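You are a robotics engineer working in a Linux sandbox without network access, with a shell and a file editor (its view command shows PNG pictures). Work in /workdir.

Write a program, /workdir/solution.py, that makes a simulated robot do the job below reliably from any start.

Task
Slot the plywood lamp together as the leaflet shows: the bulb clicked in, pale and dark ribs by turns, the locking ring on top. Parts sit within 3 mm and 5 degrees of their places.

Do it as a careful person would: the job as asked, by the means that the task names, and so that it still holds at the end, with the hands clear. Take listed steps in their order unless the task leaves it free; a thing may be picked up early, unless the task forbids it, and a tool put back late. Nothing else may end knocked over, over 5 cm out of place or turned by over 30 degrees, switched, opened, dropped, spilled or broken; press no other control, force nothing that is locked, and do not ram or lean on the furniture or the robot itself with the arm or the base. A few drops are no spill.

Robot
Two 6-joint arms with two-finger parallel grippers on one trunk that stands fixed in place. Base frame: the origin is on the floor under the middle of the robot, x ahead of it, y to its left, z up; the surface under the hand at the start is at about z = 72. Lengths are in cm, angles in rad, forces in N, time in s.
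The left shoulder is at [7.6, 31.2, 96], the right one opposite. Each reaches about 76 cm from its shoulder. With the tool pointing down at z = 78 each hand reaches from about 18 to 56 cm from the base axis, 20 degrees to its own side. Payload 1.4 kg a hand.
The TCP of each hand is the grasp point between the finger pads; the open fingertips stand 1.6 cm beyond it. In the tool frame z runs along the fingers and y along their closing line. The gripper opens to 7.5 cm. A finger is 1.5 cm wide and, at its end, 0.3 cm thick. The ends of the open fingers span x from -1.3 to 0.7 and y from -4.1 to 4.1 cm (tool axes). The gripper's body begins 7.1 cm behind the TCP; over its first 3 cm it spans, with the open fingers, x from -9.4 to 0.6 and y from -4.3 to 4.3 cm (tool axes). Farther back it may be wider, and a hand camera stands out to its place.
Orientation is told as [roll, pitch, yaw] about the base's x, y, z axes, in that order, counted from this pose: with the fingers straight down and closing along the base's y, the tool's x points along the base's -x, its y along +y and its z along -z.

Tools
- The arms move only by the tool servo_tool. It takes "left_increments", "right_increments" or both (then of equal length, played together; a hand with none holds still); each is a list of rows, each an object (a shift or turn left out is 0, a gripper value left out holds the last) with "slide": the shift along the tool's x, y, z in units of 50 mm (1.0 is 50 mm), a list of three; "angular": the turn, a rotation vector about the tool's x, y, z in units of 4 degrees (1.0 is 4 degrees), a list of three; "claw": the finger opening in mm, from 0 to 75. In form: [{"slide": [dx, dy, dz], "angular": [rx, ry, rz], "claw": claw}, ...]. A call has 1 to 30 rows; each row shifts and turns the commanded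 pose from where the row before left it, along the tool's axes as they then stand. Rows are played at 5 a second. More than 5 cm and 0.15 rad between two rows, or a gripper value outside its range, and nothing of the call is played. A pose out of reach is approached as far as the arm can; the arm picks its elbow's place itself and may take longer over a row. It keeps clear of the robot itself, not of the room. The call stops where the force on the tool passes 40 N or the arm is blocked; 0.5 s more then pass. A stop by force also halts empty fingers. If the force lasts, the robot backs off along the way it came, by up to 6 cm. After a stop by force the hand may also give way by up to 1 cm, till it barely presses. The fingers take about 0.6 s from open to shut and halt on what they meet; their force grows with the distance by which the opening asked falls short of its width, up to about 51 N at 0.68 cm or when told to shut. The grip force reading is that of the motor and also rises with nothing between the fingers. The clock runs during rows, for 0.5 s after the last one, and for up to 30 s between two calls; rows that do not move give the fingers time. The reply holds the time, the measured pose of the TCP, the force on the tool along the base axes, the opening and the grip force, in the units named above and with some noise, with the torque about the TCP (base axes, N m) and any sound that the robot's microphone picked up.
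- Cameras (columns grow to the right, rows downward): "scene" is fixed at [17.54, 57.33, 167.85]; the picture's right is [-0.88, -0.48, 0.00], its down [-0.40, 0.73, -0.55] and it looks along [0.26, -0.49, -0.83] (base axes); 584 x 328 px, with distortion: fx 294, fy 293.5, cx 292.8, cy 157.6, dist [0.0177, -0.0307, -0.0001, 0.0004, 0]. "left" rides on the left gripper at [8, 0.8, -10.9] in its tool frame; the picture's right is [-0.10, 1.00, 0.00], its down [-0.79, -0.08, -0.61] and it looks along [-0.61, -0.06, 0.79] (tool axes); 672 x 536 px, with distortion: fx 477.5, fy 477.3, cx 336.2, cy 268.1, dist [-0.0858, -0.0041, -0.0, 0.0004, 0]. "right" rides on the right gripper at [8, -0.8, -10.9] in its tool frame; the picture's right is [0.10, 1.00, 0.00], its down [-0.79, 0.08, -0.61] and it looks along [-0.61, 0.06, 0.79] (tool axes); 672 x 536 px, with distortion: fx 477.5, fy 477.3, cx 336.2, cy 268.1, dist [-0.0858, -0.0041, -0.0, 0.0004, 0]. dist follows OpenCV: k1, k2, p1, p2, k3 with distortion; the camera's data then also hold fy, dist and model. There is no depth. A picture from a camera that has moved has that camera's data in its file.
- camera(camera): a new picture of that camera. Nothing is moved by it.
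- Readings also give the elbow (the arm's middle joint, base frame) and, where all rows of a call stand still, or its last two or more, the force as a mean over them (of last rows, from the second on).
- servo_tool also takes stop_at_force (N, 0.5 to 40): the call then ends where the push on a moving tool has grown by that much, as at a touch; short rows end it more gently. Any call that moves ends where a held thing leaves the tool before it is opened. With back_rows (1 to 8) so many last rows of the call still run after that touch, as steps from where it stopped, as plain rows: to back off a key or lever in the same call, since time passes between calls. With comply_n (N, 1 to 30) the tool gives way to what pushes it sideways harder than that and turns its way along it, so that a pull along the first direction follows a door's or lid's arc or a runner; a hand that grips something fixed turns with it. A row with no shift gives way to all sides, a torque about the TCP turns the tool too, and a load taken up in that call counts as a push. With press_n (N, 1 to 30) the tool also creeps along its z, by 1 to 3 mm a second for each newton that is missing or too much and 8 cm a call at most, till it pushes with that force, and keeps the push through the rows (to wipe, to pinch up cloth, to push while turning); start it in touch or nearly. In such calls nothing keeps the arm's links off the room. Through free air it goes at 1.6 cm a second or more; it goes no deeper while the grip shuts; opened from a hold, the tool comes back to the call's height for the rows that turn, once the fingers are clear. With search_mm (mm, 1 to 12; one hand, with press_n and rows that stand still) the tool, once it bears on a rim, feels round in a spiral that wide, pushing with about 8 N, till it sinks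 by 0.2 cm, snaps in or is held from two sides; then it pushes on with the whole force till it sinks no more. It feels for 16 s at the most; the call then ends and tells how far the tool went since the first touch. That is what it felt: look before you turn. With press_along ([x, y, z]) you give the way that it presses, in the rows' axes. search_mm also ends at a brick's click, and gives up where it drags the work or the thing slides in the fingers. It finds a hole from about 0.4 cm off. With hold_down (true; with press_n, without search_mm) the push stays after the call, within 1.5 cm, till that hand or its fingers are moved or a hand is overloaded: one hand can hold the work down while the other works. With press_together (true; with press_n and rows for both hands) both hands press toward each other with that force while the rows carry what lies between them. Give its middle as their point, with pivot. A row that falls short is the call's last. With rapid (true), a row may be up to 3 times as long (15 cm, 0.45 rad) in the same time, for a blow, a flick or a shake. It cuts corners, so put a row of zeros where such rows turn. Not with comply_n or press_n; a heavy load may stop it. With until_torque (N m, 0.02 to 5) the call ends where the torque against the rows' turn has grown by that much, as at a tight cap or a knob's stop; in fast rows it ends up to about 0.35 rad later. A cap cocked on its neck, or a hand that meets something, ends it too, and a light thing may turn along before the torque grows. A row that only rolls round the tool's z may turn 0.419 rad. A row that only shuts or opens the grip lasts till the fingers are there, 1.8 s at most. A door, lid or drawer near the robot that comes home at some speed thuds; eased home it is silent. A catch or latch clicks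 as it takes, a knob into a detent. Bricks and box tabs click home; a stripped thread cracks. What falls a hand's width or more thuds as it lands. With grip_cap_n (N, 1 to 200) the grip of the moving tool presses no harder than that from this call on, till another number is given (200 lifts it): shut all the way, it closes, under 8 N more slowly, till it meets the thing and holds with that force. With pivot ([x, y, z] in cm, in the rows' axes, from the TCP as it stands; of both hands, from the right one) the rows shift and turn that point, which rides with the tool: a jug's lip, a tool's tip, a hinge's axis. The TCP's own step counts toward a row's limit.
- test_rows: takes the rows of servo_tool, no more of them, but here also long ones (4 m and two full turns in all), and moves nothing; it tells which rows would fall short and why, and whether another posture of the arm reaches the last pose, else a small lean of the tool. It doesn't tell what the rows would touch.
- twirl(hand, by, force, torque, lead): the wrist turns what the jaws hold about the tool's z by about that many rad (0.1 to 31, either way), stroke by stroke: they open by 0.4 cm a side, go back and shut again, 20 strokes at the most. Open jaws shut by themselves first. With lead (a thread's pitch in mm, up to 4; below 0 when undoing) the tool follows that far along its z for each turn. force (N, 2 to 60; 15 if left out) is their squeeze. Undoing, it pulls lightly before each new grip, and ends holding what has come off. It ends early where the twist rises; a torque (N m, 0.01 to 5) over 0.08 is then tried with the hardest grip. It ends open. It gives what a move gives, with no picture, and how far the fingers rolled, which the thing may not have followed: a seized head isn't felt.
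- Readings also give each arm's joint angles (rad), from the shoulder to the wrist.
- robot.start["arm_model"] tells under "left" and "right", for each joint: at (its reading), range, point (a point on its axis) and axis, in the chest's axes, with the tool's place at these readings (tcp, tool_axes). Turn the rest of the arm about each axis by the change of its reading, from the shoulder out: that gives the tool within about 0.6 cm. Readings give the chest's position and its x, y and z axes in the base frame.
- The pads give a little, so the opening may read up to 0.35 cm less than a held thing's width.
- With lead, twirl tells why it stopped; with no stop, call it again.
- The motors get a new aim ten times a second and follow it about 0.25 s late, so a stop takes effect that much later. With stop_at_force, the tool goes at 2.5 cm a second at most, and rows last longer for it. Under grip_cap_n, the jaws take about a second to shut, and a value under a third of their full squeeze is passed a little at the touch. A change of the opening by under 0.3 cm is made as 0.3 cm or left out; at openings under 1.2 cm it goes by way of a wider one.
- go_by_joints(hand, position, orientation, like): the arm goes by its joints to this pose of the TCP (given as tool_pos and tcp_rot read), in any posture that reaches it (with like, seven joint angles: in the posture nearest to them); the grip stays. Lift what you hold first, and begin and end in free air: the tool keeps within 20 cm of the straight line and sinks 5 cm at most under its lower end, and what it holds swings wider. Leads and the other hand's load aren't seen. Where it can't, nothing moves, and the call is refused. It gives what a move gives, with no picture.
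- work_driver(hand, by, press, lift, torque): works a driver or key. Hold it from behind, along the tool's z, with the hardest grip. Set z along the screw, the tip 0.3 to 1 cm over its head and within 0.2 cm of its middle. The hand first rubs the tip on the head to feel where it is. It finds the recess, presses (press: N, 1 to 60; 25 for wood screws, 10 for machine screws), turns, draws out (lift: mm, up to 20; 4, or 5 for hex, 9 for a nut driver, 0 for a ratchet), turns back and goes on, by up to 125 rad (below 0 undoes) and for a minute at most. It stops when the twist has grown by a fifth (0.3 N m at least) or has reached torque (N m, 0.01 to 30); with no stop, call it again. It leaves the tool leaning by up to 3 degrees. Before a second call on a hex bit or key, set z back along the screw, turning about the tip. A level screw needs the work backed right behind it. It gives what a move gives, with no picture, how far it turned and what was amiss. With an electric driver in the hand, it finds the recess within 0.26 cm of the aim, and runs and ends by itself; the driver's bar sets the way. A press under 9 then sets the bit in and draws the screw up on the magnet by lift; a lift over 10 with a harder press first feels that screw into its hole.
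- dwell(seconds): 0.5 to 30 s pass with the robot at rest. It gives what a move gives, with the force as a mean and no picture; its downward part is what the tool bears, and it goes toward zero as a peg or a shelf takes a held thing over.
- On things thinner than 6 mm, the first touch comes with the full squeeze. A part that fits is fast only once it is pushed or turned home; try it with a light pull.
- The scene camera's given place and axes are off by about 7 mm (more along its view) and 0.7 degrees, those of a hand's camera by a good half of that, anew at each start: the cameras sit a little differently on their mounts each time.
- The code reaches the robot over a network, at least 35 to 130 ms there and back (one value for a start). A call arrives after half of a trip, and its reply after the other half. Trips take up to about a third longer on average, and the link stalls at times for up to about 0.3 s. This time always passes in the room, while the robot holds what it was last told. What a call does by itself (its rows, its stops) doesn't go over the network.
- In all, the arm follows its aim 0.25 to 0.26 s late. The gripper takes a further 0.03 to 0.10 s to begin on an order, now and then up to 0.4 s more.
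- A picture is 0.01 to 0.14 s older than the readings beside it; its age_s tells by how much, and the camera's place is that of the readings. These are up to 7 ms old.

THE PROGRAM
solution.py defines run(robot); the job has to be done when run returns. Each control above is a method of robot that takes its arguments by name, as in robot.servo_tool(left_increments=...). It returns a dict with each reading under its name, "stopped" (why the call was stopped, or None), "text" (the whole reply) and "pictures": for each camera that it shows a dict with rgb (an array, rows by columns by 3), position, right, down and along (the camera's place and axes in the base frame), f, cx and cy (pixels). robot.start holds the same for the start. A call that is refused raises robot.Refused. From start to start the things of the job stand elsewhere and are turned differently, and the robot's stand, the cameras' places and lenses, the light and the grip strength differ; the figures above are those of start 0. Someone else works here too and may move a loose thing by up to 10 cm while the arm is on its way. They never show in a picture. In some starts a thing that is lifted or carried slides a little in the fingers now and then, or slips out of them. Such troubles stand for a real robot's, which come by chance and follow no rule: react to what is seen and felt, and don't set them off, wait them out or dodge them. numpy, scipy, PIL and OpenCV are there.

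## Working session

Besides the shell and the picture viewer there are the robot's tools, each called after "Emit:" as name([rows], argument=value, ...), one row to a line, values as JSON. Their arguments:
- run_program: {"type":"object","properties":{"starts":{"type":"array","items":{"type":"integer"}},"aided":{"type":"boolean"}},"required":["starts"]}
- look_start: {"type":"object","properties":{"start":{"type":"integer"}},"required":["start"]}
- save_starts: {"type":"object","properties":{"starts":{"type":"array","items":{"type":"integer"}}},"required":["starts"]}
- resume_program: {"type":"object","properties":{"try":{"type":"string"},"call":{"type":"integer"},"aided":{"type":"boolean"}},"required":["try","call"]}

Start 0 reads:
t: 0.0
left_tool_pos: [31.66, 53.54, 95.3]
left_tcp_rot: [0.021, 0.002, 0.002]
left_force: [0.4, 0.5, -0.4]
left_wrist_torque: [0.0, -0.02, 0.0]
left_width: 7.51
left_gripper_force: 0.1
left_joint angles: [-0.658, 0.415, 0.0, 1.428, 1.286, 1.588, -0.656]
left_elbow: [16.01, 37.69, 120.1]
right_tool_pos: [26.8, -45.73, 100.49]
right_tcp_rot: [-0.019, 0.009, -0.002]
right_force: [-0.1, 0.1, 0.6]
right_wrist_torque: [-0.04, 0.0, 0.01]
right_width: 7.51
right_gripper_force: 0.1
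right_joint angles: [-0.546, 0.096, 0.0, 1.627, 1.415, 1.592, -0.545]
right_elbow: [9.89, -32.39, 122.29]
chest position: [-0.0, -0.0, 95.98]
chest axes: [[1.0, -0.0004, 0.0], [0.0004, 1.0, 0.0], [0.0, 0.0, 1.0]]
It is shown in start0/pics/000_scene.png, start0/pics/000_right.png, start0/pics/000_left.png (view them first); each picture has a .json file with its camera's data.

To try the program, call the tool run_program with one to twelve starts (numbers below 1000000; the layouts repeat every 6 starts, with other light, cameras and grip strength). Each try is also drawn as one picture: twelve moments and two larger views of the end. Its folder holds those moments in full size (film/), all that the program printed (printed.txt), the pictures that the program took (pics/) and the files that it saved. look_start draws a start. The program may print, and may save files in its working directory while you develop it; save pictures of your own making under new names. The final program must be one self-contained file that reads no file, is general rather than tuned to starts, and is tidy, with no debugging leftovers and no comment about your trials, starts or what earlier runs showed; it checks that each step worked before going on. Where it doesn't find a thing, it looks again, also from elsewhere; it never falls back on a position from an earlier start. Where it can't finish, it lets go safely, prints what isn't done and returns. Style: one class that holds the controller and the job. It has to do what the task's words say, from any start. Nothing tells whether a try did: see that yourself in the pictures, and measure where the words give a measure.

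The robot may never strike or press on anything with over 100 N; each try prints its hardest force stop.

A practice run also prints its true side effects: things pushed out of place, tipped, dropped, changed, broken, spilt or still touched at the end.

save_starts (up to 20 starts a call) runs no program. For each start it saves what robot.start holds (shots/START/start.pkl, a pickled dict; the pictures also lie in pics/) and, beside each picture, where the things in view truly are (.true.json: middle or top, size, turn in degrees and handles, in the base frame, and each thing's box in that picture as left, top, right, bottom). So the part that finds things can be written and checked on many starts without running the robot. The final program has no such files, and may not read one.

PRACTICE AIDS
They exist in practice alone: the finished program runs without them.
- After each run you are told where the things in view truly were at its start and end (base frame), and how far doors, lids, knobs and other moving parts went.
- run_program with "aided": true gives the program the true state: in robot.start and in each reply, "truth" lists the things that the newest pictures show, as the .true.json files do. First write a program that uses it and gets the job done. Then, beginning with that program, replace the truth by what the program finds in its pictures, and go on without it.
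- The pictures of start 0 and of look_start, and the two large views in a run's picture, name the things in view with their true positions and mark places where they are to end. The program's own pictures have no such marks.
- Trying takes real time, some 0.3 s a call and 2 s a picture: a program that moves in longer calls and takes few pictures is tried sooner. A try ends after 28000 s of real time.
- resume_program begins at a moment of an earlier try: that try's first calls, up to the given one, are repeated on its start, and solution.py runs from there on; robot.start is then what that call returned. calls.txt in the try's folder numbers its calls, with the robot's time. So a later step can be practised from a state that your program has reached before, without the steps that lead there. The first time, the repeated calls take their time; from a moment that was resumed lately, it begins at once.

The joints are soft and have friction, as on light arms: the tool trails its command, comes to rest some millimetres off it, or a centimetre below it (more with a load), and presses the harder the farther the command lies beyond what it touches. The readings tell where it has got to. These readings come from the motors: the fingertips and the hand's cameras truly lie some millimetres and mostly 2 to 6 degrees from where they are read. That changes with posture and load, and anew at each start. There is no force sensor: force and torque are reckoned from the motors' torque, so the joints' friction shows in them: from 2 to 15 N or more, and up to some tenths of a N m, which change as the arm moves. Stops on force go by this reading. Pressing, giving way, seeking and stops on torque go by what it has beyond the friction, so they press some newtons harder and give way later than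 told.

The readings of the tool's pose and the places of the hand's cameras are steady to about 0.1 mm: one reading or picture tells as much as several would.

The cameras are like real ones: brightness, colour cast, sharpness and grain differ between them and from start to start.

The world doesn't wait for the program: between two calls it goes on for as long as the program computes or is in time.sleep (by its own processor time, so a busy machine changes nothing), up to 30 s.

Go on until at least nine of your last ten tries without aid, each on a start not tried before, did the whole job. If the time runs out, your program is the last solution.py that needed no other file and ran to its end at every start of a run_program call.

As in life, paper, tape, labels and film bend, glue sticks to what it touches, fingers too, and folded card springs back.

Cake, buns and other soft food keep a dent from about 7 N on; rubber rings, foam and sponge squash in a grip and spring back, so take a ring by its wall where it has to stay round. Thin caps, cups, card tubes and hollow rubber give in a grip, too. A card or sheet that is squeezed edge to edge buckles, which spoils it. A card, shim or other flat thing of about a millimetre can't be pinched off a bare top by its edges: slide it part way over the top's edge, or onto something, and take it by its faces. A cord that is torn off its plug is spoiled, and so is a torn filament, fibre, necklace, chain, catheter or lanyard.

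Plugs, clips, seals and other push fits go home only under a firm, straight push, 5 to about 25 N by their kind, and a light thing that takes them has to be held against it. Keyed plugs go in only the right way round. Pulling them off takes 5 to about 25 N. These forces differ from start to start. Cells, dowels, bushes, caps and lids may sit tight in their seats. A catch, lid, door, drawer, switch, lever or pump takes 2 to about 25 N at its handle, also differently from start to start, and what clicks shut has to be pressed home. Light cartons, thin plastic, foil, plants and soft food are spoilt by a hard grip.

```bash
cd /workdir; ls -laR . | head -50; for f in start0/pics/*.json; do echo $f; cat $f; echo; done; nproc; free -g; python3 -V; pip list 2>/dev/null
```

```text
.:
total 16
drwxr-xr-x  4 agent agent 4096 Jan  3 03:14 .
drwxr-xr-x 22 root  root  4096 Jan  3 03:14 ..
drwxr-xr-x  2 agent agent 4096 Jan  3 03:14 pics
drwxr-xr-x  3 agent agent 4096 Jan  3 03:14 start0

./pics:
total 8
drwxr-xr-x 2 agent agent 4096 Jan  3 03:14 .
drwxr-xr-x 4 agent agent 4096 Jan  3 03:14 ..

./start0:
total 12
drwxr-xr-x 3 agent agent 4096 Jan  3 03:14 .
drwxr-xr-x 4 agent agent 4096 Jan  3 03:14 ..
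drwxr-xr-x 2 agent agent 4096 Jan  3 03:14 pics

./start0/pics:
total 1092
drwxr-xr-x 2 agent agent   4096 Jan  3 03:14 .
drwxr-xr-x 3 agent agent   4096 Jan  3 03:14 ..
-rw-r--r-- 1 agent agent    272 Jan  1  1970 000_left.json
-rw-r--r-- 1 agent agent 350286 Jan  1  1970 000_left.png
-rw-r--r-- 1 agent agent    272 Jan  1  1970 000_right.json
-rw-r--r-- 1 agent agent 432610 Jan  1  1970 000_right.png
-rw-r--r-- 1 agent agent    276 Jan  1  1970 000_scene.json
-rw-r--r-- 1 agent agent 309932 Jan  1  1970 000_scene.png
start0/pics/000_left.json
{"position": [23.62, 54.15, 106.18], "right": [0.0963, 0.9951, 0.02], "down": [0.7886, -0.0885, 0.6084], "along": [0.6073, -0.0428, -0.7934], "f": 477.5, "cx": 336.2, "cy": 268.1, "fy": 477.3, "dist": [-0.0858, -0.0041, -0.0, 0.0004, 0], "model": "radial", "age_s": 0.042}
start0/pics/000_right.json
{"position": [18.88, -46.3, 111.6], "right": [-0.0951, 0.9953, -0.019], "down": [0.7927, 0.0873, 0.6034], "along": [0.6022, 0.0423, -0.7972], "f": 477.5, "cx": 336.2, "cy": 268.1, "fy": 477.3, "dist": [-0.0858, -0.0041, -0.0, 0.0004, 0], "model": "radial", "age_s": 0.043}
start0/pics/000_scene.json
{"position": [17.54, 57.33, 167.85], "right": [-0.8795, -0.4758, 0.0], "down": [-0.3969, 0.7336, -0.5516], "along": [0.2625, -0.4852, -0.8341], "f": 294.0, "cx": 292.8, "cy": 157.6, "fy": 293.5, "dist": [0.0177, -0.0307, -0.0001, 0.0004, 0], "model": "radial", "age_s": 0.099}
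2
               total        used        free      shared  buff/cache   available
Mem:               3           0           3           0           0           3
Swap:              0           0           0
Python 3.13.15
```

View /workdir/start0/pics/000_scene.png

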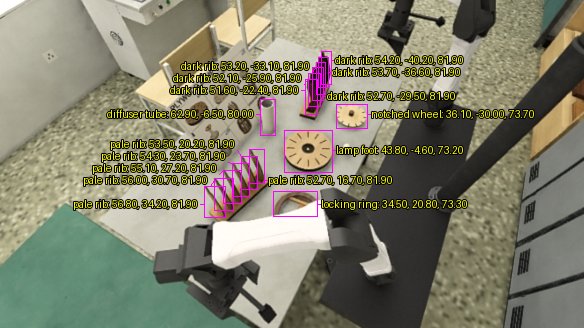

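View /workdir/start0/pics/000_right.png

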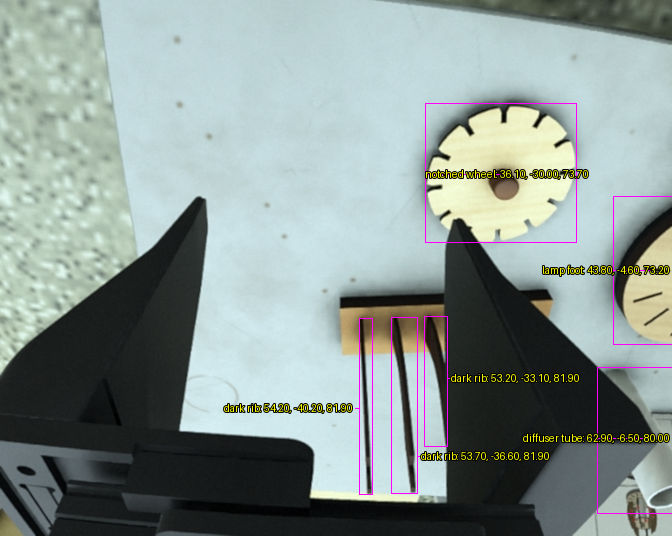

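View /workdir/start0/pics/000_left.png

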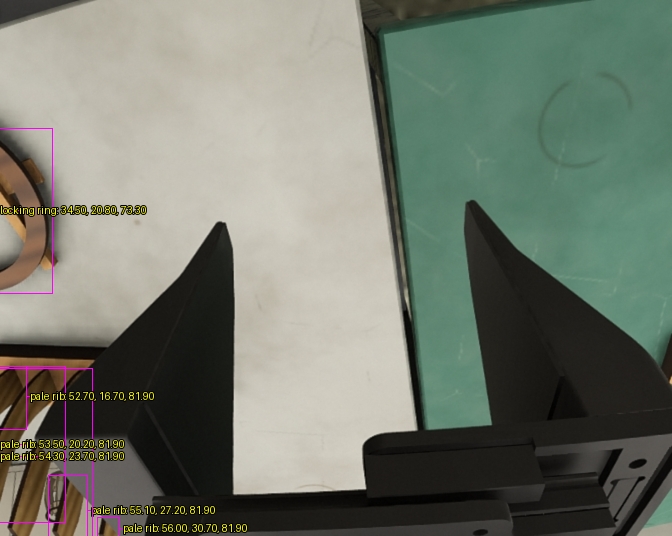

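Emit:
save_starts(starts=[0,1,2,3,4,5,6,7,8,9,10,11,12,13,14,15,16,17])

```text
shots/0: start.pkl, pics/000_scene.true.json, pics/000_right.true.json, pics/000_left.true.json
shots/1: start.pkl, pics/000_scene.true.json, pics/000_right.true.json, pics/000_left.true.json
shots/2: start.pkl, pics/000_scene.true.json, pics/000_right.true.json, pics/000_left.true.json
shots/3: start.pkl, pics/000_scene.true.json, pics/000_right.true.json, pics/000_left.true.json
shots/4: start.pkl, pics/000_scene.true.json, pics/000_right.true.json, pics/000_left.true.json
shots/5: start.pkl, pics/000_scene.true.json, pics/000_right.true.json, pics/000_left.true.json
shots/6: start.pkl, pics/000_scene.true.json, pics/000_right.true.json, pics/000_left.true.json
shots/7: start.pkl, pics/000_scene.true.json, pics/000_right.true.json, pics/000_left.true.json
shots/8: start.pkl, pics/000_scene.true.json, pics/000_right.true.json, pics/000_left.true.json
shots/9: start.pkl, pics/000_scene.true.json, pics/000_right.true.json, pics/000_left.true.json
shots/10: start.pkl, pics/000_scene.true.json, pics/000_right.true.json, pics/000_left.true.json
shots/11: start.pkl, pics/000_scene.true.json, pics/000_right.true.json, pics/000_left.true.json
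shots/12: start.pkl, pics/000_scene.true.json, pics/000_right.true.json, pics/000_left.true.json
shots/13: start.pkl, pics/000_scene.true.json, pics/000_right.true.json, pics/000_left.true.json
shots/14: start.pkl, pics/000_scene.true.json, pics/000_right.true.json, pics/000_left.true.json
shots/15: start.pkl, pics/000_scene.true.json, pics/000_right.true.json, pics/000_left.true.json
shots/16: start.pkl, pics/000_scene.true.json, pics/000_right.true.json, pics/000_left.true.json
shots/17: start.pkl, pics/000_scene.true.json, pics/000_right.true.json, pics/000_left.true.json
```

```bash
cd /workdir; ls -R shots | head -40; for f in shots/0/pics/*.true.json; do echo $f; cat $f; echo; done; python3 -c "
import numpy, scipy, cv2, PIL; print(numpy.__version__, scipy.__version__, cv2.__version__, PIL.__version__)
import matplotlib"
```

```text
shots:
0
1
10
11
12
13
14
15
16
17
2
3
4
5
6
7
8
9

shots/0:
pics
start.pkl

shots/0/pics:
000_left.json
000_left.png
000_left.true.json
000_right.json
000_right.png
000_right.true.json
000_scene.json
000_scene.png
000_scene.true.json

shots/1:
pics
start.pkl

shots/1/pics:
shots/0/pics/000_left.true.json
{"time_s": 0.0, "things": [{"name": "lamp foot", "centre": [43.8, -4.6, 73.2], "size": [19.0, 19.0, 2.4], "yaw": -92.0, "tilt": 0, "foot_top_z": [72.0, 74.4]}, {"name": "diffuser tube", "centre": [62.9, -6.5, 80.0], "size": [5.0, 5.0, 16.0], "yaw": -101.0, "tilt": 0, "foot_top_z": [72.0, 88.0]}, {"name": "notched wheel", "centre": [36.1, -30.0, 73.7], "size": [13.0, 13.0, 3.4], "yaw": -76.0, "tilt": 0, "foot_top_z": [72.0, 75.4]}, {"name": "pale rib", "centre": [56.8, 34.2, 81.9], "size": [5.1, 0.4, 18.9], "yaw": 167.0, "tilt": 0, "foot_top_z": [72.5, 91.4]}, {"name": "pale rib", "centre": [56.0, 30.7, 81.9], "size": [5.1, 0.4, 18.9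], "yaw": 167.0, "tilt": 0, "foot_top_z": [72.5, 91.4], "box": [97, 517, 119, 549]}, {"name": "pale rib", "centre": [55.1, 27.2, 81.9], "size": [5.1, 0.4, 18.9], "yaw": 167.0, "tilt": 0, "foot_top_z": [72.5, 91.4], "box": [48, 475, 87, 547]}, {"name": "pale rib", "centre": [54.3, 23.7, 81.9], "size": [5.1, 0.4, 18.9], "yaw": 167.0, "tilt": 0, "foot_top_z": [72.5, 91.4], "box": [-3, 368, 92, 547]}, {"name": "pale rib", "centre": [53.5, 20.2, 81.9], "size": [5.1, 0.4, 18.9], "yaw": 167.0, "tilt": 0, "foot_top_z": [72.5, 91.4], "box": [-14, 366, 65, 522]}, {"name": "pale rib", "centre": [52.7, 16.7, 81.9], "size": [5.1, 0.4, 18.9], "yaw": 167.0, "tilt": 0, "foot_top_z": [72.5, 91.4], "box": [-14, 366, 26, 429]}, {"name": "dark rib", "centre": [51.6, -22.4, 81.9], "size": [5.1, 0.4, 18.9], "yaw": -172.0, "tilt": 0, "foot_top_z": [72.5, 91.4]}, {"name": "dark rib", "centre": [52.1, -25.9, 81.9], "size": [5.1, 0.4, 18.9], "yaw": -172.0, "tilt": 0, "foot_top_z": [72.5, 91.4]}, {"name": "dark rib", "centre": [52.7, -29.5, 81.9], "size": [5.1, 0.4, 18.9], "yaw": -172.0, "tilt": 0, "foot_top_z": [72.5, 91.4]}, {"name": "dark rib", "centre": [53.2, -33.1, 81.9], "size": [5.1, 0.4, 18.9], "yaw": -172.0, "tilt": 0, "foot_top_z": [72.5, 91.4]}, {"name": "dark rib", "centre": [53.7, -36.6, 81.9], "size": [5.1, 0.4, 18.9], "yaw": -172.0, "tilt": 0, "foot_top_z": [72.5, 91.4]}, {"name": "dark rib", "centre": [54.2, -40.2, 81.9], "size": [5.1, 0.4, 18.9], "yaw": -172.0, "tilt": 0, "foot_top_z": [72.5, 91.4]}, {"name": "locking ring", "centre": [34.5, 20.8, 73.3], "size": [16.6, 16.6, 0.6], "yaw": -83.0, "tilt": 0, "foot_top_z": [73.0, 73.6], "box": [-15, 128, 52, 293]}]}
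shots/0/pics/000_right.true.json
{"time_s": 0.0, "things": [{"name": "lamp foot", "centre": [43.8, -4.6, 73.2], "size": [19.0, 19.0, 2.4], "yaw": -92.0, "tilt": 0, "foot_top_z": [72.0, 74.4], "box": [613, 196, 688, 344]}, {"name": "diffuser tube", "centre": [62.9, -6.5, 80.0], "size": [5.0, 5.0, 16.0], "yaw": -101.0, "tilt": 0, "foot_top_z": [72.0, 88.0], "box": [597, 367, 687, 513]}, {"name": "notched wheel", "centre": [36.1, -30.0, 73.7], "size": [13.0, 13.0, 3.4], "yaw": -76.0, "tilt": 0, "foot_top_z": [72.0, 75.4], "box": [425, 103, 576, 242]}, {"name": "pale rib", "centre": [56.8, 34.2, 81.9], "size": [5.1, 0.4, 18.9], "yaw": 167.0, "tilt": 0, "foot_top_z": [72.5, 91.4]}, {"name": "pale rib", "centre": [56.0, 30.7, 81.9], "size": [5.1, 0.4, 18.9], "yaw": 167.0, "tilt": 0, "foot_top_z": [72.5, 91.4]}, {"name": "pale rib", "centre": [55.1, 27.2, 81.9], "size": [5.1, 0.4, 18.9], "yaw": 167.0, "tilt": 0, "foot_top_z": [72.5, 91.4]}, {"name": "pale rib", "centre": [54.3, 23.7, 81.9], "size": [5.1, 0.4, 18.9], "yaw": 167.0, "tilt": 0, "foot_top_z": [72.5, 91.4]}, {"name": "pale rib", "centre": [53.5, 20.2, 81.9], "size": [5.1, 0.4, 18.9], "yaw": 167.0, "tilt": 0, "foot_top_z": [72.5, 91.4]}, {"name": "pale rib", "centre": [52.7, 16.7, 81.9], "size": [5.1, 0.4, 18.9], "yaw": 167.0, "tilt": 0, "foot_top_z": [72.5, 91.4]}, {"name": "dark rib", "centre": [51.6, -22.4, 81.9], "size": [5.1, 0.4, 18.9], "yaw": -172.0, "tilt": 0, "foot_top_z": [72.5, 91.4]}, {"name": "dark rib", "centre": [52.1, -25.9, 81.9], "size": [5.1, 0.4, 18.9], "yaw": -172.0, "tilt": 0, "foot_top_z": [72.5, 91.4]}, {"name": "dark rib", "centre": [52.7, -29.5, 81.9], "size": [5.1, 0.4, 18.9], "yaw": -172.0, "tilt": 0, "foot_top_z": [72.5, 91.4]}, {"name": "dark rib", "centre": [53.2, -33.1, 81.9], "size": [5.1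, 0.4, 18.9], "yaw": -172.0, "tilt": 0, "foot_top_z": [72.5, 91.4], "box": [424, 316, 447, 446]}, {"name": "dark rib", "centre": [53.7, -36.6, 81.9], "size": [5.1, 0.4, 18.9], "yaw": -172.0, "tilt": 0, "foot_top_z": [72.5, 91.4], "box": [391, 317, 417, 493]}, {"name": "dark rib", "centre": [54.2, -40.2, 81.9], "size": [5.1, 0.4, 18.9], "yaw": -172.0, "tilt": 0, "foot_top_z": [72.5, 91.4], "box": [359, 318, 372, 494]}, {"name": "locking ring", "centre": [34.5, 20.8, 73.3], "size": [16.6, 16.6, 0.6], "yaw": -83.0, "tilt": 0, "foot_top_z": [73.0, 73.6]}]}
shots/0/pics/000_scene.true.json
{"time_s": 0.0, "things": [{"name": "lamp foot", "centre": [43.8, -4.6, 73.2], "size": [19.0, 19.0, 2.4], "yaw": -92.0, "tilt": 0, "foot_top_z": [72.0, 74.4], "box": [284, 130, 332, 172]}, {"name": "diffuser tube", "centre": [62.9, -6.5, 80.0], "size": [5.0, 5.0, 16.0], "yaw": -101.0, "tilt": 0, "foot_top_z": [72.0, 88.0], "box": [260, 99, 275, 135]}, {"name": "notched wheel", "centre": [36.1, -30.0, 73.7], "size": [13.0, 13.0, 3.4], "yaw": -76.0, "tilt": 0, "foot_top_z": [72.0, 75.4], "box": [336, 104, 367, 128]}, {"name": "pale rib", "centre": [56.8, 34.2, 81.9], "size": [5.1, 0.4, 18.9], "yaw": 167.0, "tilt": 0, "foot_top_z": [72.5, 91.4], "box": [204, 186, 225, 217]}, {"name": "pale rib", "centre": [56.0, 30.7, 81.9], "size": [5.1, 0.4, 18.9], "yaw": 167.0, "tilt": 0, "foot_top_z": [72.5, 91.4], "box": [214, 178, 233, 210]}, {"name": "pale rib", "centre": [55.1, 27.2, 81.9], "size": [5.1, 0.4, 18.9], "yaw": 167.0, "tilt": 0, "foot_top_z": [72.5, 91.4], "box": [223, 170, 241, 203]}, {"name": "pale rib", "centre": [54.3, 23.7, 81.9], "size": [5.1, 0.4, 18.9], "yaw": 167.0, "tilt": 0, "foot_top_z": [72.5, 91.4], "box": [232, 163, 249, 196]}, {"name": "pale rib", "centre": [53.5, 20.2, 81.9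], "size": [5.1, 0.4, 18.9], "yaw": 167.0, "tilt": 0, "foot_top_z": [72.5, 91.4], "box": [241, 156, 257, 189]}, {"name": "pale rib", "centre": [52.7, 16.7, 81.9], "size": [5.1, 0.4, 18.9], "yaw": 167.0, "tilt": 0, "foot_top_z": [72.5, 91.4], "box": [249, 149, 264, 183]}, {"name": "dark rib", "centre": [51.6, -22.4, 81.9], "size": [5.1, 0.4, 18.9], "yaw": -172.0, "tilt": 0, "foot_top_z": [72.5, 91.4], "box": [305, 79, 317, 114]}, {"name": "dark rib", "centre": [52.1, -25.9, 81.9], "size": [5.1, 0.4, 18.9], "yaw": -172.0, "tilt": 0, "foot_top_z": [72.5, 91.4], "box": [308, 73, 320, 106]}, {"name": "dark rib", "centre": [52.7, -29.5, 81.9], "size": [5.1, 0.4, 18.9], "yaw": -172.0, "tilt": 0, "foot_top_z": [72.5, 91.4], "box": [312, 67, 323, 100]}, {"name": "dark rib", "centre": [53.2, -33.1, 81.9], "size": [5.1, 0.4, 18.9], "yaw": -172.0, "tilt": 0, "foot_top_z": [72.5, 91.4], "box": [316, 62, 325, 94]}, {"name": "dark rib", "centre": [53.7, -36.6, 81.9], "size": [5.1, 0.4, 18.9], "yaw": -172.0, "tilt": 0, "foot_top_z": [72.5, 91.4], "box": [318, 57, 328, 87]}, {"name": "dark rib", "centre": [54.2, -40.2, 81.9], "size": [5.1, 0.4, 18.9], "yaw": -172.0, "tilt": 0, "foot_top_z": [72.5, 91.4], "box": [321, 51, 331, 84]}, {"name": "locking ring", "centre": [34.5, 20.8, 73.3], "size": [16.6, 16.6, 0.6], "yaw": -83.0, "tilt": 0, "foot_top_z": [73.0, 73.6], "box": [273, 191, 317, 216]}]}
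2.3.5 1.16.1 4.12.0 12.3.0Traceback (most recent call last):
  File "<string>", line 3, in <module>
    import matplotlib
ModuleNotFoundError: No module named 'matplotlib'
```

```bash
cd /workdir; mkdir -p v; cat > /tmp/a.py <<'E'
import pickle, json, numpy as np, cv2
s=pickle.load(open('shots/0/start.pkl','rb'))
for k,v in s.items():
    if k=='pictures':
        for c,p in v.items(): print(c,{a:(b.shape if a=='rgb' else b) for a,b in p.items()})
    else: print(k,repr(v))
for i in range(18):
    t=json.load(open(f'shots/{i}/pics/000_scene.true.json'))
    s=pickle.load(open(f'shots/{i}/start.pkl','rb'))
    print(i, s['left_tool_pos'], s['right_tool_pos'], s['pictures']['scene']['position'], s['pictures']['scene']['along'], s['pictures']['scene']['rgb'].shape,s['pictures']['left']['rgb'].shape)
    last=None
    for k,th in enumerate(t['things']):
        if 'rib' in th['name'] and k not in (3,8,9,14): continue
        print('   ',th['name'],th['centre'],th['size'],th['yaw'],th['foot_top_z'])
ims=[]
for i in range(6):
    s=pickle.load(open(f'shots/{i}/start.pkl','rb'))
    im=s['pictures']['scene']['rgb'][...,::-1]
    cv2.imwrite(f'v/scene{i}.png',cv2.resize(im,None,fx=3,fy=3,interpolation=cv2.INTER_CUBIC))
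E
python3 /tmp/a.py
```

```text
stopped None
text 't: 0.0\nleft_tool_pos: [31.66, 53.54, 95.3]\nleft_tcp_rot: [0.021, 0.002, 0.002]\nleft_force: [0.4, 0.5, -0.4]\nleft_wrist_torque: [0.0, -0.02, 0.0]\nleft_width: 7.51\nleft_gripper_force: 0.1\nleft_joint angles: [-0.658, 0.415, 0.0, 1.428, 1.286, 1.588, -0.656]\nleft_elbow: [16.01, 37.69, 120.1]\nright_tool_pos: [26.8, -45.73, 100.49]\nright_tcp_rot: [-0.019, 0.009, -0.002]\nright_force: [-0.1, 0.1, 0.6]\nright_wrist_torque: [-0.04, 0.0, 0.01]\nright_width: 7.51\nright_gripper_force: 0.1\nright_joint angles: [-0.546, 0.096, 0.0, 1.627, 1.415, 1.592, -0.545]\nright_elbow: [9.89, -32.39, 122.29]\nchest position: [-0.0, -0.0, 95.98]\nchest axes: [[1.0, -0.0004, 0.0], [0.0004, 1.0, 0.0], [0.0, 0.0, 1.0]]'
t 0.0
left_tool_pos [31.66, 53.54, 95.3]
left_tcp_rot [0.021, 0.002, 0.002]
left_force [0.4, 0.5, -0.4]
left_wrist_torque [0.0, -0.02, 0.0]
left_width 7.51
left_gripper_force 0.1
left_joint angles [-0.658, 0.415, 0.0, 1.428, 1.286, 1.588, -0.656]
left_elbow [16.01, 37.69, 120.1]
right_tool_pos [26.8, -45.73, 100.49]
right_tcp_rot [-0.019, 0.009, -0.002]
right_force [-0.1, 0.1, 0.6]
right_wrist_torque [-0.04, 0.0, 0.01]
right_width 7.51
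right_gripper_force 0.1
right_joint angles [-0.546, 0.096, 0.0, 1.627, 1.415, 1.592, -0.545]
right_elbow [9.89, -32.39, 122.29]
chest position [-0.0, -0.0, 95.98]
chest axes [[1.0, -0.0004, 0.0], [0.0004, 1.0, 0.0], [0.0, 0.0, 1.0]]
scene {'position': array([ 17.54,  57.33, 167.85]), 'right': array([-0.8795, -0.4758,  0.    ]), 'down': array([-0.3969,  0.7336, -0.5516]), 'along': array([ 0.2625, -0.4852, -0.8341]), 'f': 294.0, 'cx': 292.8, 'cy': 157.6, 'fy': 293.5, 'dist': array([ 0.0177, -0.0307, -0.0001,  0.0004,  0.    ]), 'model': 'radial', 'age_s': 0.099, 'rgb': (328, 584, 3)}
right {'position': array([ 18.88, -46.3 , 111.6 ]), 'right': array([-0.0951,  0.9953, -0.019 ]), 'down': array([0.7927, 0.0873, 0.6034]), 'along': array([ 0.6022,  0.0423, -0.7972]), 'f': 477.5, 'cx': 336.2, 'cy': 268.1, 'fy': 477.3, 'dist': array([-0.0858, -0.0041, -0.    ,  0.0004,  0.    ]), 'model': 'radial', 'age_s': 0.043, 'rgb': (536, 672, 3)}
left {'position': array([ 23.62,  54.15, 106.18]), 'right': array([0.0963, 0.9951, 0.02  ]), 'down': array([ 0.7886, -0.0885,  0.6084]), 'along': array([ 0.6073, -0.0428, -0.7934]), 'f': 477.5, 'cx': 336.2, 'cy': 268.1, 'fy': 477.3, 'dist': array([-0.0858, -0.0041, -0.    ,  0.0004,  0.    ]), 'model': 'radial', 'age_s': 0.042, 'rgb': (536, 672, 3)}
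arm_model {'left': {'at': [-0.65747, 0.41609, 0.0, 1.42698, 1.28666, 1.5886, -0.65589], 'range': [[-2.58309, 3.01942], [-1.53589, 2.05949], [0.0, 0.0], [0.03491, 3.05433], [-1.53589, 1.53589], [0.03491, 3.10669], [-2.05949, 2.05949]], 'point': [[6.0, 30.0, -4.09], [7.58, 31.22, 0.0], [7.58, 31.22, 0.0], [16.03, 37.74, 24.15], [35.99, 53.15, 23.34], [39.18, 55.62, 15.99], [36.05, 53.28, 12.41]], 'axis': [[0.0, 0.0, -1.0], [-0.6111, 0.7915, 0.0], [0.0, 0.0, 0.0], [-0.6111, 0.7915, 0.0], [-0.6111, 0.7915, 0.0], [0.7915, 0.6111, 0.0119], [0.0015, -0.0214, 0.9998]], 'slides': [False, False, False, False, False, False, False], 'tcp': [31.63, 53.55, -0.68], 'tool_axes': [[-1.0, -0.0016, 0.0015], [-0.0016, 0.9998, 0.0214], [-0.0015, 0.0214, -0.9998]]}, 'right': {'at': [-0.54629, 0.09599, 0.0, 1.62665, 1.41599, 1.59122, -0.54419], 'range': [[-2.58309, 3.01942], [-1.53589, 2.05949], [0.0, 0.0], [0.03491, 3.05433], [-1.53589, 1.53589], [0.03491, 3.10669], [-2.05949, 2.05949]], 'point': [[6.0, -30.0, -4.09], [7.71, -31.04, 0.0], [7.71, -31.04, 0.0], [9.87, -32.35, 26.28], [31.34, -45.4, 28.5], [34.74, -47.47, 21.11], [31.33, -45.48, 17.57]], 'axis': [[0.0, 0.0, 1.0], [0.5195, 0.8545, 0.0], [0.0, 0.0, 0.0], [0.5195, 0.8545, 0.0], [0.5195, 0.8545, 0.0], [-0.8545, 0.5195, -0.003], [-0.008, -0.019, -0.9998]], 'slides': [False, False, False, False, False, False, False], 'tcp': [26.83, -45.72, 4.51], 'tool_axes': [[-1.0, 0.0021, 0.008], [0.002, 0.9998, -0.019], [-0.008, -0.019, -0.9998]]}}
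0 [31.66, 53.54, 95.3] [26.8, -45.73, 100.49] [ 17.54  57.33 167.85] [ 0.2625 -0.4852 -0.8341] (328, 584, 3) (536, 672, 3)
    lamp foot [43.8, -4.6, 73.2] [19.0, 19.0, 2.4] -92.0 [72.0, 74.4]
    diffuser tube [62.9, -6.5, 80.0] [5.0, 5.0, 16.0] -101.0 [72.0, 88.0]
    notched wheel [36.1, -30.0, 73.7] [13.0, 13.0, 3.4] -76.0 [72.0, 75.4]
    pale rib [56.8, 34.2, 81.9] [5.1, 0.4, 18.9] 167.0 [72.5, 91.4]
    pale rib [52.7, 16.7, 81.9] [5.1, 0.4, 18.9] 167.0 [72.5, 91.4]
    dark rib [51.6, -22.4, 81.9] [5.1, 0.4, 18.9] -172.0 [72.5, 91.4]
    dark rib [54.2, -40.2, 81.9] [5.1, 0.4, 18.9] -172.0 [72.5, 91.4]
    locking ring [34.5, 20.8, 73.3] [16.6, 16.6, 0.6] -83.0 [73.0, 73.6]
1 [32.05, 53.23, 95.47] [33.29, -51.75, 95.55] [ 19.62  61.41 164.95] [ 0.2283 -0.5346 -0.8137] (328, 584, 3) (536, 672, 3)
    lamp foot [42.8, -1.0, 73.2] [19.0, 19.0, 2.4] -86.0 [72.0, 74.4]
    diffuser tube [62.9, -3.8, 80.0] [5.0, 5.0, 16.0] -103.0 [72.0, 88.0]
    notched wheel [34.6, -29.9, 73.7] [13.0, 13.0, 3.4] -59.0 [72.0, 75.4]
    pale rib [53.6, 30.5, 81.9] [5.1, 0.4, 18.9] -156.0 [72.5, 91.4]
    pale rib [61.0, 14.1, 81.9] [5.1, 0.4, 18.9] -156.0 [72.5, 91.4]
    dark rib [51.0, -25.6, 81.9] [5.1, 0.4, 18.9] -179.0 [72.5, 91.4]
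    dark rib [51.4, -43.6, 81.9] [5.1, 0.4, 18.9] -179.0 [72.5, 91.4]
    locking ring [37.2, 22.1, 73.3] [16.6, 16.6, 0.6] -102.0 [73.0, 73.6]
2 [25.98, 47.02, 97.81] [26.49, -46.24, 95.3] [  16.45 -118.83  208.84] [ 0.2045  0.6756 -0.7084] (328, 584, 3) (536, 672, 3)
    lamp foot [43.5, -2.8, 73.2] [19.0, 19.0, 2.4] -83.0 [72.0, 74.4]
    diffuser tube [58.9, -13.8, 80.0] [5.0, 5.0, 16.0] -105.0 [72.0, 88.0]
    notched wheel [37.0, -30.2, 73.7] [13.0, 13.0, 3.4] -76.0 [72.0, 75.4]
    pale rib [52.9, 31.2, 81.9] [5.1, 0.4, 18.9] -161.0 [72.5, 91.4]
    pale rib [58.8, 14.1, 81.9] [5.1, 0.4, 18.9] -161.0 [72.5, 91.4]
    dark rib [50.6, -27.1, 81.9] [5.1, 0.4, 18.9] -162.0 [72.5, 91.4]
    dark rib [56.1, -44.2, 81.9] [5.1, 0.4, 18.9] -162.0 [72.5, 91.4]
    locking ring [37.5, 23.8, 73.3] [16.6, 16.6, 0.6] -94.0 [73.0, 73.6]
3 [29.13, 16.27, 100.92] [27.23, -45.19, 95.3] [-10.8  -93.21 220.76] [ 0.3213  0.5382 -0.7792] (328, 584, 3) (536, 672, 3)
    lamp foot [39.6, -4.5, 73.2] [19.0, 19.0, 2.4] -92.0 [72.0, 74.4]
    diffuser tube [56.6, -9.0, 80.0] [5.0, 5.0, 16.0] -60.0 [72.0, 88.0]
    notched wheel [37.9, -30.1, 73.7] [13.0, 13.0, 3.4] -91.0 [72.0, 75.4]
    pale rib [53.7, 33.8, 81.9] [5.1, 0.4, 18.9] 175.0 [72.5, 91.4]
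    pale rib [52.3, 15.9, 81.9] [5.1, 0.4, 18.9] 175.0 [72.5, 91.4]
    dark rib [49.7, -20.3, 81.9] [5.1, 0.4, 18.9] -175.0 [72.5, 91.4]
    dark rib [51.4, -38.2, 81.9] [5.1, 0.4, 18.9] -175.0 [72.5, 91.4]
    locking ring [38.2, 24.6, 73.3] [16.6, 16.6, 0.6] -91.0 [73.0, 73.6]
4 [25.67, 46.9, 100.85] [33.37, -51.78, 95.35] [ -9.48 110.57 211.52] [ 0.3028 -0.6388 -0.7072] (328, 584, 3) (536, 672, 3)
    lamp foot [43.3, -3.1, 73.2] [19.0, 19.0, 2.4] -104.0 [72.0, 74.4]
    diffuser tube [61.4, -14.8, 80.0] [5.0, 5.0, 16.0] -124.0 [72.0, 88.0]
    notched wheel [35.2, -29.4, 73.7] [13.0, 13.0, 3.4] -87.0 [72.0, 75.4]
    pale rib [52.7, 33.1, 81.9] [5.1, 0.4, 18.9] -171.0 [72.5, 91.4]
    pale rib [55.6, 15.4, 81.9] [5.1, 0.4, 18.9] -171.0 [72.5, 91.4]
    dark rib [50.1, -24.8, 81.9] [5.1, 0.4, 18.9] -177.0 [72.5, 91.4]
    dark rib [51.0, -42.7, 81.9] [5.1, 0.4, 18.9] -177.0 [72.5, 91.4]
    locking ring [35.8, 20.5, 73.3] [16.6, 16.6, 0.6] -83.0 [73.0, 73.6]
5 [31.45, 53.89, 95.4] [26.88, -45.06, 100.25] [ 19.99  97.48 182.01] [ 0.1578 -0.685  -0.7112] (328, 584, 3) (536, 672, 3)
    lamp foot [41.2, -2.1, 73.2] [19.0, 19.0, 2.4] -101.0 [72.0, 74.4]
    diffuser tube [59.6, -2.8, 80.0] [5.0, 5.0, 16.0] -73.0 [72.0, 88.0]
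    notched wheel [38.5, -34.1, 73.7] [13.0, 13.0, 3.4] -84.0 [72.0, 75.4]
    pale rib [54.3, 34.9, 81.9] [5.1, 0.4, 18.9] -179.0 [72.5, 91.4]
    pale rib [54.8, 16.9, 81.9] [5.1, 0.4, 18.9] -179.0 [72.5, 91.4]
    dark rib [50.0, -24.3, 81.9] [5.1, 0.4, 18.9] -180.0 [72.5, 91.4]
    dark rib [50.1, -42.3, 81.9] [5.1, 0.4, 18.9] -180.0 [72.5, 91.4]
    locking ring [39.9, 22.3, 73.3] [16.6, 16.6, 0.6] -78.0 [73.0, 73.6]
6 [31.77, 53.45, 95.33] [26.56, -45.38, 100.06] [  4.06  85.2  187.2 ] [ 0.2875 -0.596  -0.7498] (328, 584, 3) (536, 672, 3)
    lamp foot [43.8, -4.6, 73.2] [19.0, 19.0, 2.4] -92.0 [72.0, 74.4]
    diffuser tube [62.9, -6.5, 80.0] [5.0, 5.0, 16.0] -101.0 [72.0, 88.0]
    notched wheel [36.1, -30.0, 73.7] [13.0, 13.0, 3.4] -76.0 [72.0, 75.4]
    pale rib [56.8, 34.2, 81.9] [5.1, 0.4, 18.9] 167.0 [72.5, 91.4]
    pale rib [52.7, 16.7, 81.9] [5.1, 0.4, 18.9] 167.0 [72.5, 91.4]
    dark rib [51.6, -22.4, 81.9] [5.1, 0.4, 18.9] -172.0 [72.5, 91.4]
    dark rib [54.2, -40.2, 81.9] [5.1, 0.4, 18.9] -172.0 [72.5, 91.4]
    locking ring [34.5, 20.8, 73.3] [16.6, 16.6, 0.6] -83.0 [73.0, 73.6]
7 [35.97, 16.31, 95.35] [26.46, -45.73, 97.52] [-20.98  66.99 220.18] [ 0.3945 -0.4406 -0.8064] (328, 584, 3) (536, 672, 3)
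    lamp foot [42.8, -1.0, 73.2] [19.0, 19.0, 2.4] -86.0 [72.0, 74.4]
    diffuser tube [62.9, -3.8, 80.0] [5.0, 5.0, 16.0] -103.0 [72.0, 88.0]
    notched wheel [34.6, -29.9, 73.7] [13.0, 13.0, 3.4] -59.0 [72.0, 75.4]
    pale rib [53.6, 30.5, 81.9] [5.1, 0.4, 18.9] -156.0 [72.5, 91.4]
    pale rib [61.0, 14.1, 81.9] [5.1, 0.4, 18.9] -156.0 [72.5, 91.4]
    dark rib [51.0, -25.6, 81.9] [5.1, 0.4, 18.9] -179.0 [72.5, 91.4]
    dark rib [51.4, -43.6, 81.9] [5.1, 0.4, 18.9] -179.0 [72.5, 91.4]
    locking ring [37.2, 22.1, 73.3] [16.6, 16.6, 0.6] -102.0 [73.0, 73.6]
8 [32.23, 52.91, 95.5] [26.37, -45.87, 99.42] [-54.77 101.24 194.06] [ 0.5549 -0.5852 -0.5913] (328, 584, 3) (536, 672, 3)
    lamp foot [43.5, -2.8, 73.2] [19.0, 19.0, 2.4] -83.0 [72.0, 74.4]
    diffuser tube [58.9, -13.8, 80.0] [5.0, 5.0, 16.0] -105.0 [72.0, 88.0]
    notched wheel [37.0, -30.2, 73.7] [13.0, 13.0, 3.4] -76.0 [72.0, 75.4]
    pale rib [52.9, 31.2, 81.9] [5.1, 0.4, 18.9] -161.0 [72.5, 91.4]
    pale rib [58.8, 14.1, 81.9] [5.1, 0.4, 18.9] -161.0 [72.5, 91.4]
    dark rib [50.6, -27.1, 81.9] [5.1, 0.4, 18.9] -162.0 [72.5, 91.4]
    dark rib [56.1, -44.2, 81.9] [5.1, 0.4, 18.9] -162.0 [72.5, 91.4]
    locking ring [37.5, 23.8, 73.3] [16.6, 16.6, 0.6] -94.0 [73.0, 73.6]
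9 [28.81, 16.81, 99.56] [34.03, -50.7, 95.36] [  4.22  63.02 189.8 ] [ 0.3257 -0.5051 -0.7992] (328, 584, 3) (536, 672, 3)
    lamp foot [39.6, -4.5, 73.2] [19.0, 19.0, 2.4] -92.0 [72.0, 74.4]
    diffuser tube [56.7, -9.0, 80.0] [5.0, 5.0, 16.0] -60.0 [72.0, 88.0]
    notched wheel [37.9, -30.1, 73.7] [13.0, 13.0, 3.4] -91.0 [72.0, 75.4]
    pale rib [53.7, 33.9, 81.9] [5.1, 0.4, 18.9] 175.0 [72.5, 91.4]
    pale rib [52.3, 15.9, 81.9] [5.1, 0.4, 18.9] 175.0 [72.5, 91.4]
    dark rib [49.7, -20.3, 81.9] [5.1, 0.4, 18.9] -175.0 [72.5, 91.4]
    dark rib [51.4, -38.2, 81.9] [5.1, 0.4, 18.9] -175.0 [72.5, 91.4]
    locking ring [38.1, 24.6, 73.3] [16.6, 16.6, 0.6] -91.0 [73.0, 73.6]
10 [25.84, 47.15, 97.65] [26.53, -45.65, 99.73] [ 17.43  49.6  168.35] [ 0.2832 -0.516  -0.8084] (328, 584, 3) (536, 672, 3)
    lamp foot [43.3, -3.1, 73.2] [19.0, 19.0, 2.4] -104.0 [72.0, 74.4]
    diffuser tube [61.4, -14.8, 80.0] [5.0, 5.0, 16.0] -124.0 [72.0, 88.0]
    notched wheel [35.2, -29.4, 73.7] [13.0, 13.0, 3.4] -87.0 [72.0, 75.4]
    pale rib [52.7, 33.1, 81.9] [5.1, 0.4, 18.9] -171.0 [72.5, 91.4]
    pale rib [55.6, 15.4, 81.9] [5.1, 0.4, 18.9] -171.0 [72.5, 91.4]
    dark rib [50.1, -24.8, 81.9] [5.1, 0.4, 18.9] -177.0 [72.5, 91.4]
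    dark rib [51.0, -42.7, 81.9] [5.1, 0.4, 18.9] -177.0 [72.5, 91.4]
    locking ring [35.8, 20.5, 73.3] [16.6, 16.6, 0.6] -83.0 [73.0, 73.6]
11 [31.43, 53.86, 95.35] [27.16, -45.22, 95.27] [  9.43 117.95 215.04] [ 0.1849 -0.6546 -0.733 ] (328, 584, 3) (536, 672, 3)
    lamp foot [41.2, -2.1, 73.2] [19.0, 19.0, 2.4] -101.0 [72.0, 74.4]
    diffuser tube [59.6, -2.8, 80.0] [5.0, 5.0, 16.0] -73.0 [72.0, 88.0]
    notched wheel [38.5, -34.1, 73.7] [13.0, 13.0, 3.4] -84.0 [72.0, 75.4]
    pale rib [54.3, 34.9, 81.9] [5.1, 0.4, 18.9] -179.0 [72.5, 91.4]
    pale rib [54.8, 16.9, 81.9] [5.1, 0.4, 18.9] -179.0 [72.5, 91.4]
    dark rib [50.0, -24.3, 81.9] [5.1, 0.4, 18.9] -180.0 [72.5, 91.4]
    dark rib [50.1, -42.3, 81.9] [5.1, 0.4, 18.9] -180.0 [72.5, 91.4]
    locking ring [39.9, 22.3, 73.3] [16.6, 16.6, 0.6] -78.0 [73.0, 73.6]
12 [31.87, 53.93, 95.51] [26.76, -45.85, 95.29] [ 11.37  59.4  163.47] [ 0.3268 -0.5129 -0.7938] (328, 584, 3) (536, 672, 3)
    lamp foot [43.8, -4.6, 73.2] [19.0, 19.0, 2.4] -92.0 [72.0, 74.4]
    diffuser tube [62.9, -6.5, 80.0] [5.0, 5.0, 16.0] -101.0 [72.0, 88.0]
    notched wheel [36.1, -30.0, 73.7] [13.0, 13.0, 3.4] -76.0 [72.0, 75.4]
    pale rib [56.8, 34.2, 81.9] [5.1, 0.4, 18.9] 167.0 [72.5, 91.4]
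    pale rib [52.7, 16.7, 81.9] [5.1, 0.4, 18.9] 167.0 [72.5, 91.4]
    dark rib [51.6, -22.4, 81.9] [5.1, 0.4, 18.9] -172.0 [72.5, 91.4]
    dark rib [54.2, -40.2, 81.9] [5.1, 0.4, 18.9] -172.0 [72.5, 91.4]
    locking ring [34.5, 20.8, 73.3] [16.6, 16.6, 0.6] -83.0 [73.0, 73.6]
13 [34.76, 18.83, 95.35] [33.39, -51.64, 95.39] [-13.09  93.21 206.58] [ 0.3592 -0.5911 -0.7222] (328, 584, 3) (536, 672, 3)
    lamp foot [42.8, -1.0, 73.2] [19.0, 19.0, 2.4] -86.0 [72.0, 74.4]
    diffuser tube [62.9, -3.8, 80.0] [5.0, 5.0, 16.0] -103.0 [72.0, 88.0]
    notched wheel [34.6, -29.9, 73.7] [13.0, 13.0, 3.4] -59.0 [72.0, 75.4]
    pale rib [53.6, 30.5, 81.9] [5.1, 0.4, 18.9] -156.0 [72.5, 91.4]
    pale rib [61.0, 14.1, 81.9] [5.1, 0.4, 18.9] -156.0 [72.5, 91.4]
    dark rib [51.0, -25.6, 81.9] [5.1, 0.4, 18.9] -179.0 [72.5, 91.4]
    dark rib [51.4, -43.6, 81.9] [5.1, 0.4, 18.9] -179.0 [72.5, 91.4]
    locking ring [37.2, 22.1, 73.3] [16.6, 16.6, 0.6] -102.0 [73.0, 73.6]
14 [32.21, 52.94, 95.51] [33.13, -52.03, 95.4] [ 30.   -55.   171.22] [ 0.1997  0.5103 -0.8365] (328, 584, 3) (536, 672, 3)
    lamp foot [43.5, -2.8, 73.2] [19.0, 19.0, 2.4] -83.0 [72.0, 74.4]
    diffuser tube [58.9, -13.7, 80.0] [5.0, 5.0, 16.0] -105.0 [72.0, 88.0]
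    notched wheel [37.0, -30.2, 73.7] [13.0, 13.0, 3.4] -76.0 [72.0, 75.4]
    pale rib [52.9, 31.2, 81.9] [5.1, 0.4, 18.9] -161.0 [72.5, 91.4]
    pale rib [58.8, 14.2, 81.9] [5.1, 0.4, 18.9] -161.0 [72.5, 91.4]
    dark rib [50.6, -27.0, 81.9] [5.1, 0.4, 18.9] -162.0 [72.5, 91.4]
    dark rib [56.1, -44.2, 81.9] [5.1, 0.4, 18.9] -162.0 [72.5, 91.4]
    locking ring [37.4, 23.8, 73.3] [16.6, 16.6, 0.6] -94.0 [73.0, 73.6]
15 [25.27, 47.68, 101.35] [27.08, -44.95, 99.47] [  8.58  -1.73 180.27] [ 0.33    0.0508 -0.9426] (328, 584, 3) (536, 672, 3)
    lamp foot [39.6, -4.5, 73.2] [19.0, 19.0, 2.4] -92.0 [72.0, 74.4]
    diffuser tube [56.6, -9.0, 80.0] [5.0, 5.0, 16.0] -60.0 [72.0, 88.0]
    notched wheel [37.9, -30.1, 73.7] [13.0, 13.0, 3.4] -91.0 [72.0, 75.4]
    pale rib [53.7, 33.8, 81.9] [5.1, 0.4, 18.9] 175.0 [72.5, 91.4]
    pale rib [52.3, 15.9, 81.9] [5.1, 0.4, 18.9] 175.0 [72.5, 91.4]
    dark rib [49.7, -20.3, 81.9] [5.1, 0.4, 18.9] -175.0 [72.5, 91.4]
    dark rib [51.4, -38.2, 81.9] [5.1, 0.4, 18.9] -175.0 [72.5, 91.4]
    locking ring [38.2, 24.6, 73.3] [16.6, 16.6, 0.6] -91.0 [73.0, 73.6]
16 [34.33, 18.9, 95.32] [26.3, -45.58, 98.17] [  4.09 100.37 211.5 ] [ 0.2446 -0.629  -0.7379] (328, 584, 3) (536, 672, 3)
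    lamp foot [43.3, -3.1, 73.2] [19.0, 19.0, 2.4] -104.0 [72.0, 74.4]
    diffuser tube [61.4, -14.8, 80.0] [5.0, 5.0, 16.0] -124.0 [72.0, 88.0]
    notched wheel [35.2, -29.4, 73.7] [13.0, 13.0, 3.4] -87.0 [72.0, 75.4]
    pale rib [52.7, 33.1, 81.9] [5.1, 0.4, 18.9] -171.0 [72.5, 91.4]
    pale rib [55.6, 15.4, 81.9] [5.1, 0.4, 18.9] -171.0 [72.5, 91.4]
    dark rib [50.1, -24.8, 81.9] [5.1, 0.4, 18.9] -177.0 [72.5, 91.4]
    dark rib [51.0, -42.7, 81.9] [5.1, 0.4, 18.9] -177.0 [72.5, 91.4]
    locking ring [35.8, 20.5, 73.3] [16.6, 16.6, 0.6] -83.0 [73.0, 73.6]
17 [25.43, 47.63, 99.09] [34.03, -50.9, 95.39] [ 32.96  80.21 142.96] [ 0.1424 -0.806  -0.5745] (328, 584, 3) (536, 672, 3)
    lamp foot [41.2, -2.1, 73.2] [19.0, 19.0, 2.4] -101.0 [72.0, 74.4]
    diffuser tube [59.6, -2.8, 80.0] [5.0, 5.0, 16.0] -73.0 [72.0, 88.0]
    notched wheel [38.5, -34.1, 73.7] [13.0, 13.0, 3.4] -84.0 [72.0, 75.4]
    pale rib [54.3, 34.9, 81.9] [5.1, 0.4, 18.9] -179.0 [72.5, 91.4]
    pale rib [54.8, 16.9, 81.9] [5.1, 0.4, 18.9] -179.0 [72.5, 91.4]
    dark rib [50.0, -24.3, 81.9] [5.1, 0.4, 18.9] -180.0 [72.5, 91.4]
    dark rib [50.2, -42.3, 81.9] [5.1, 0.4, 18.9] -180.0 [72.5, 91.4]
    locking ring [39.9, 22.3, 73.3] [16.6, 16.6, 0.6] -78.0 [73.0, 73.6]
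```

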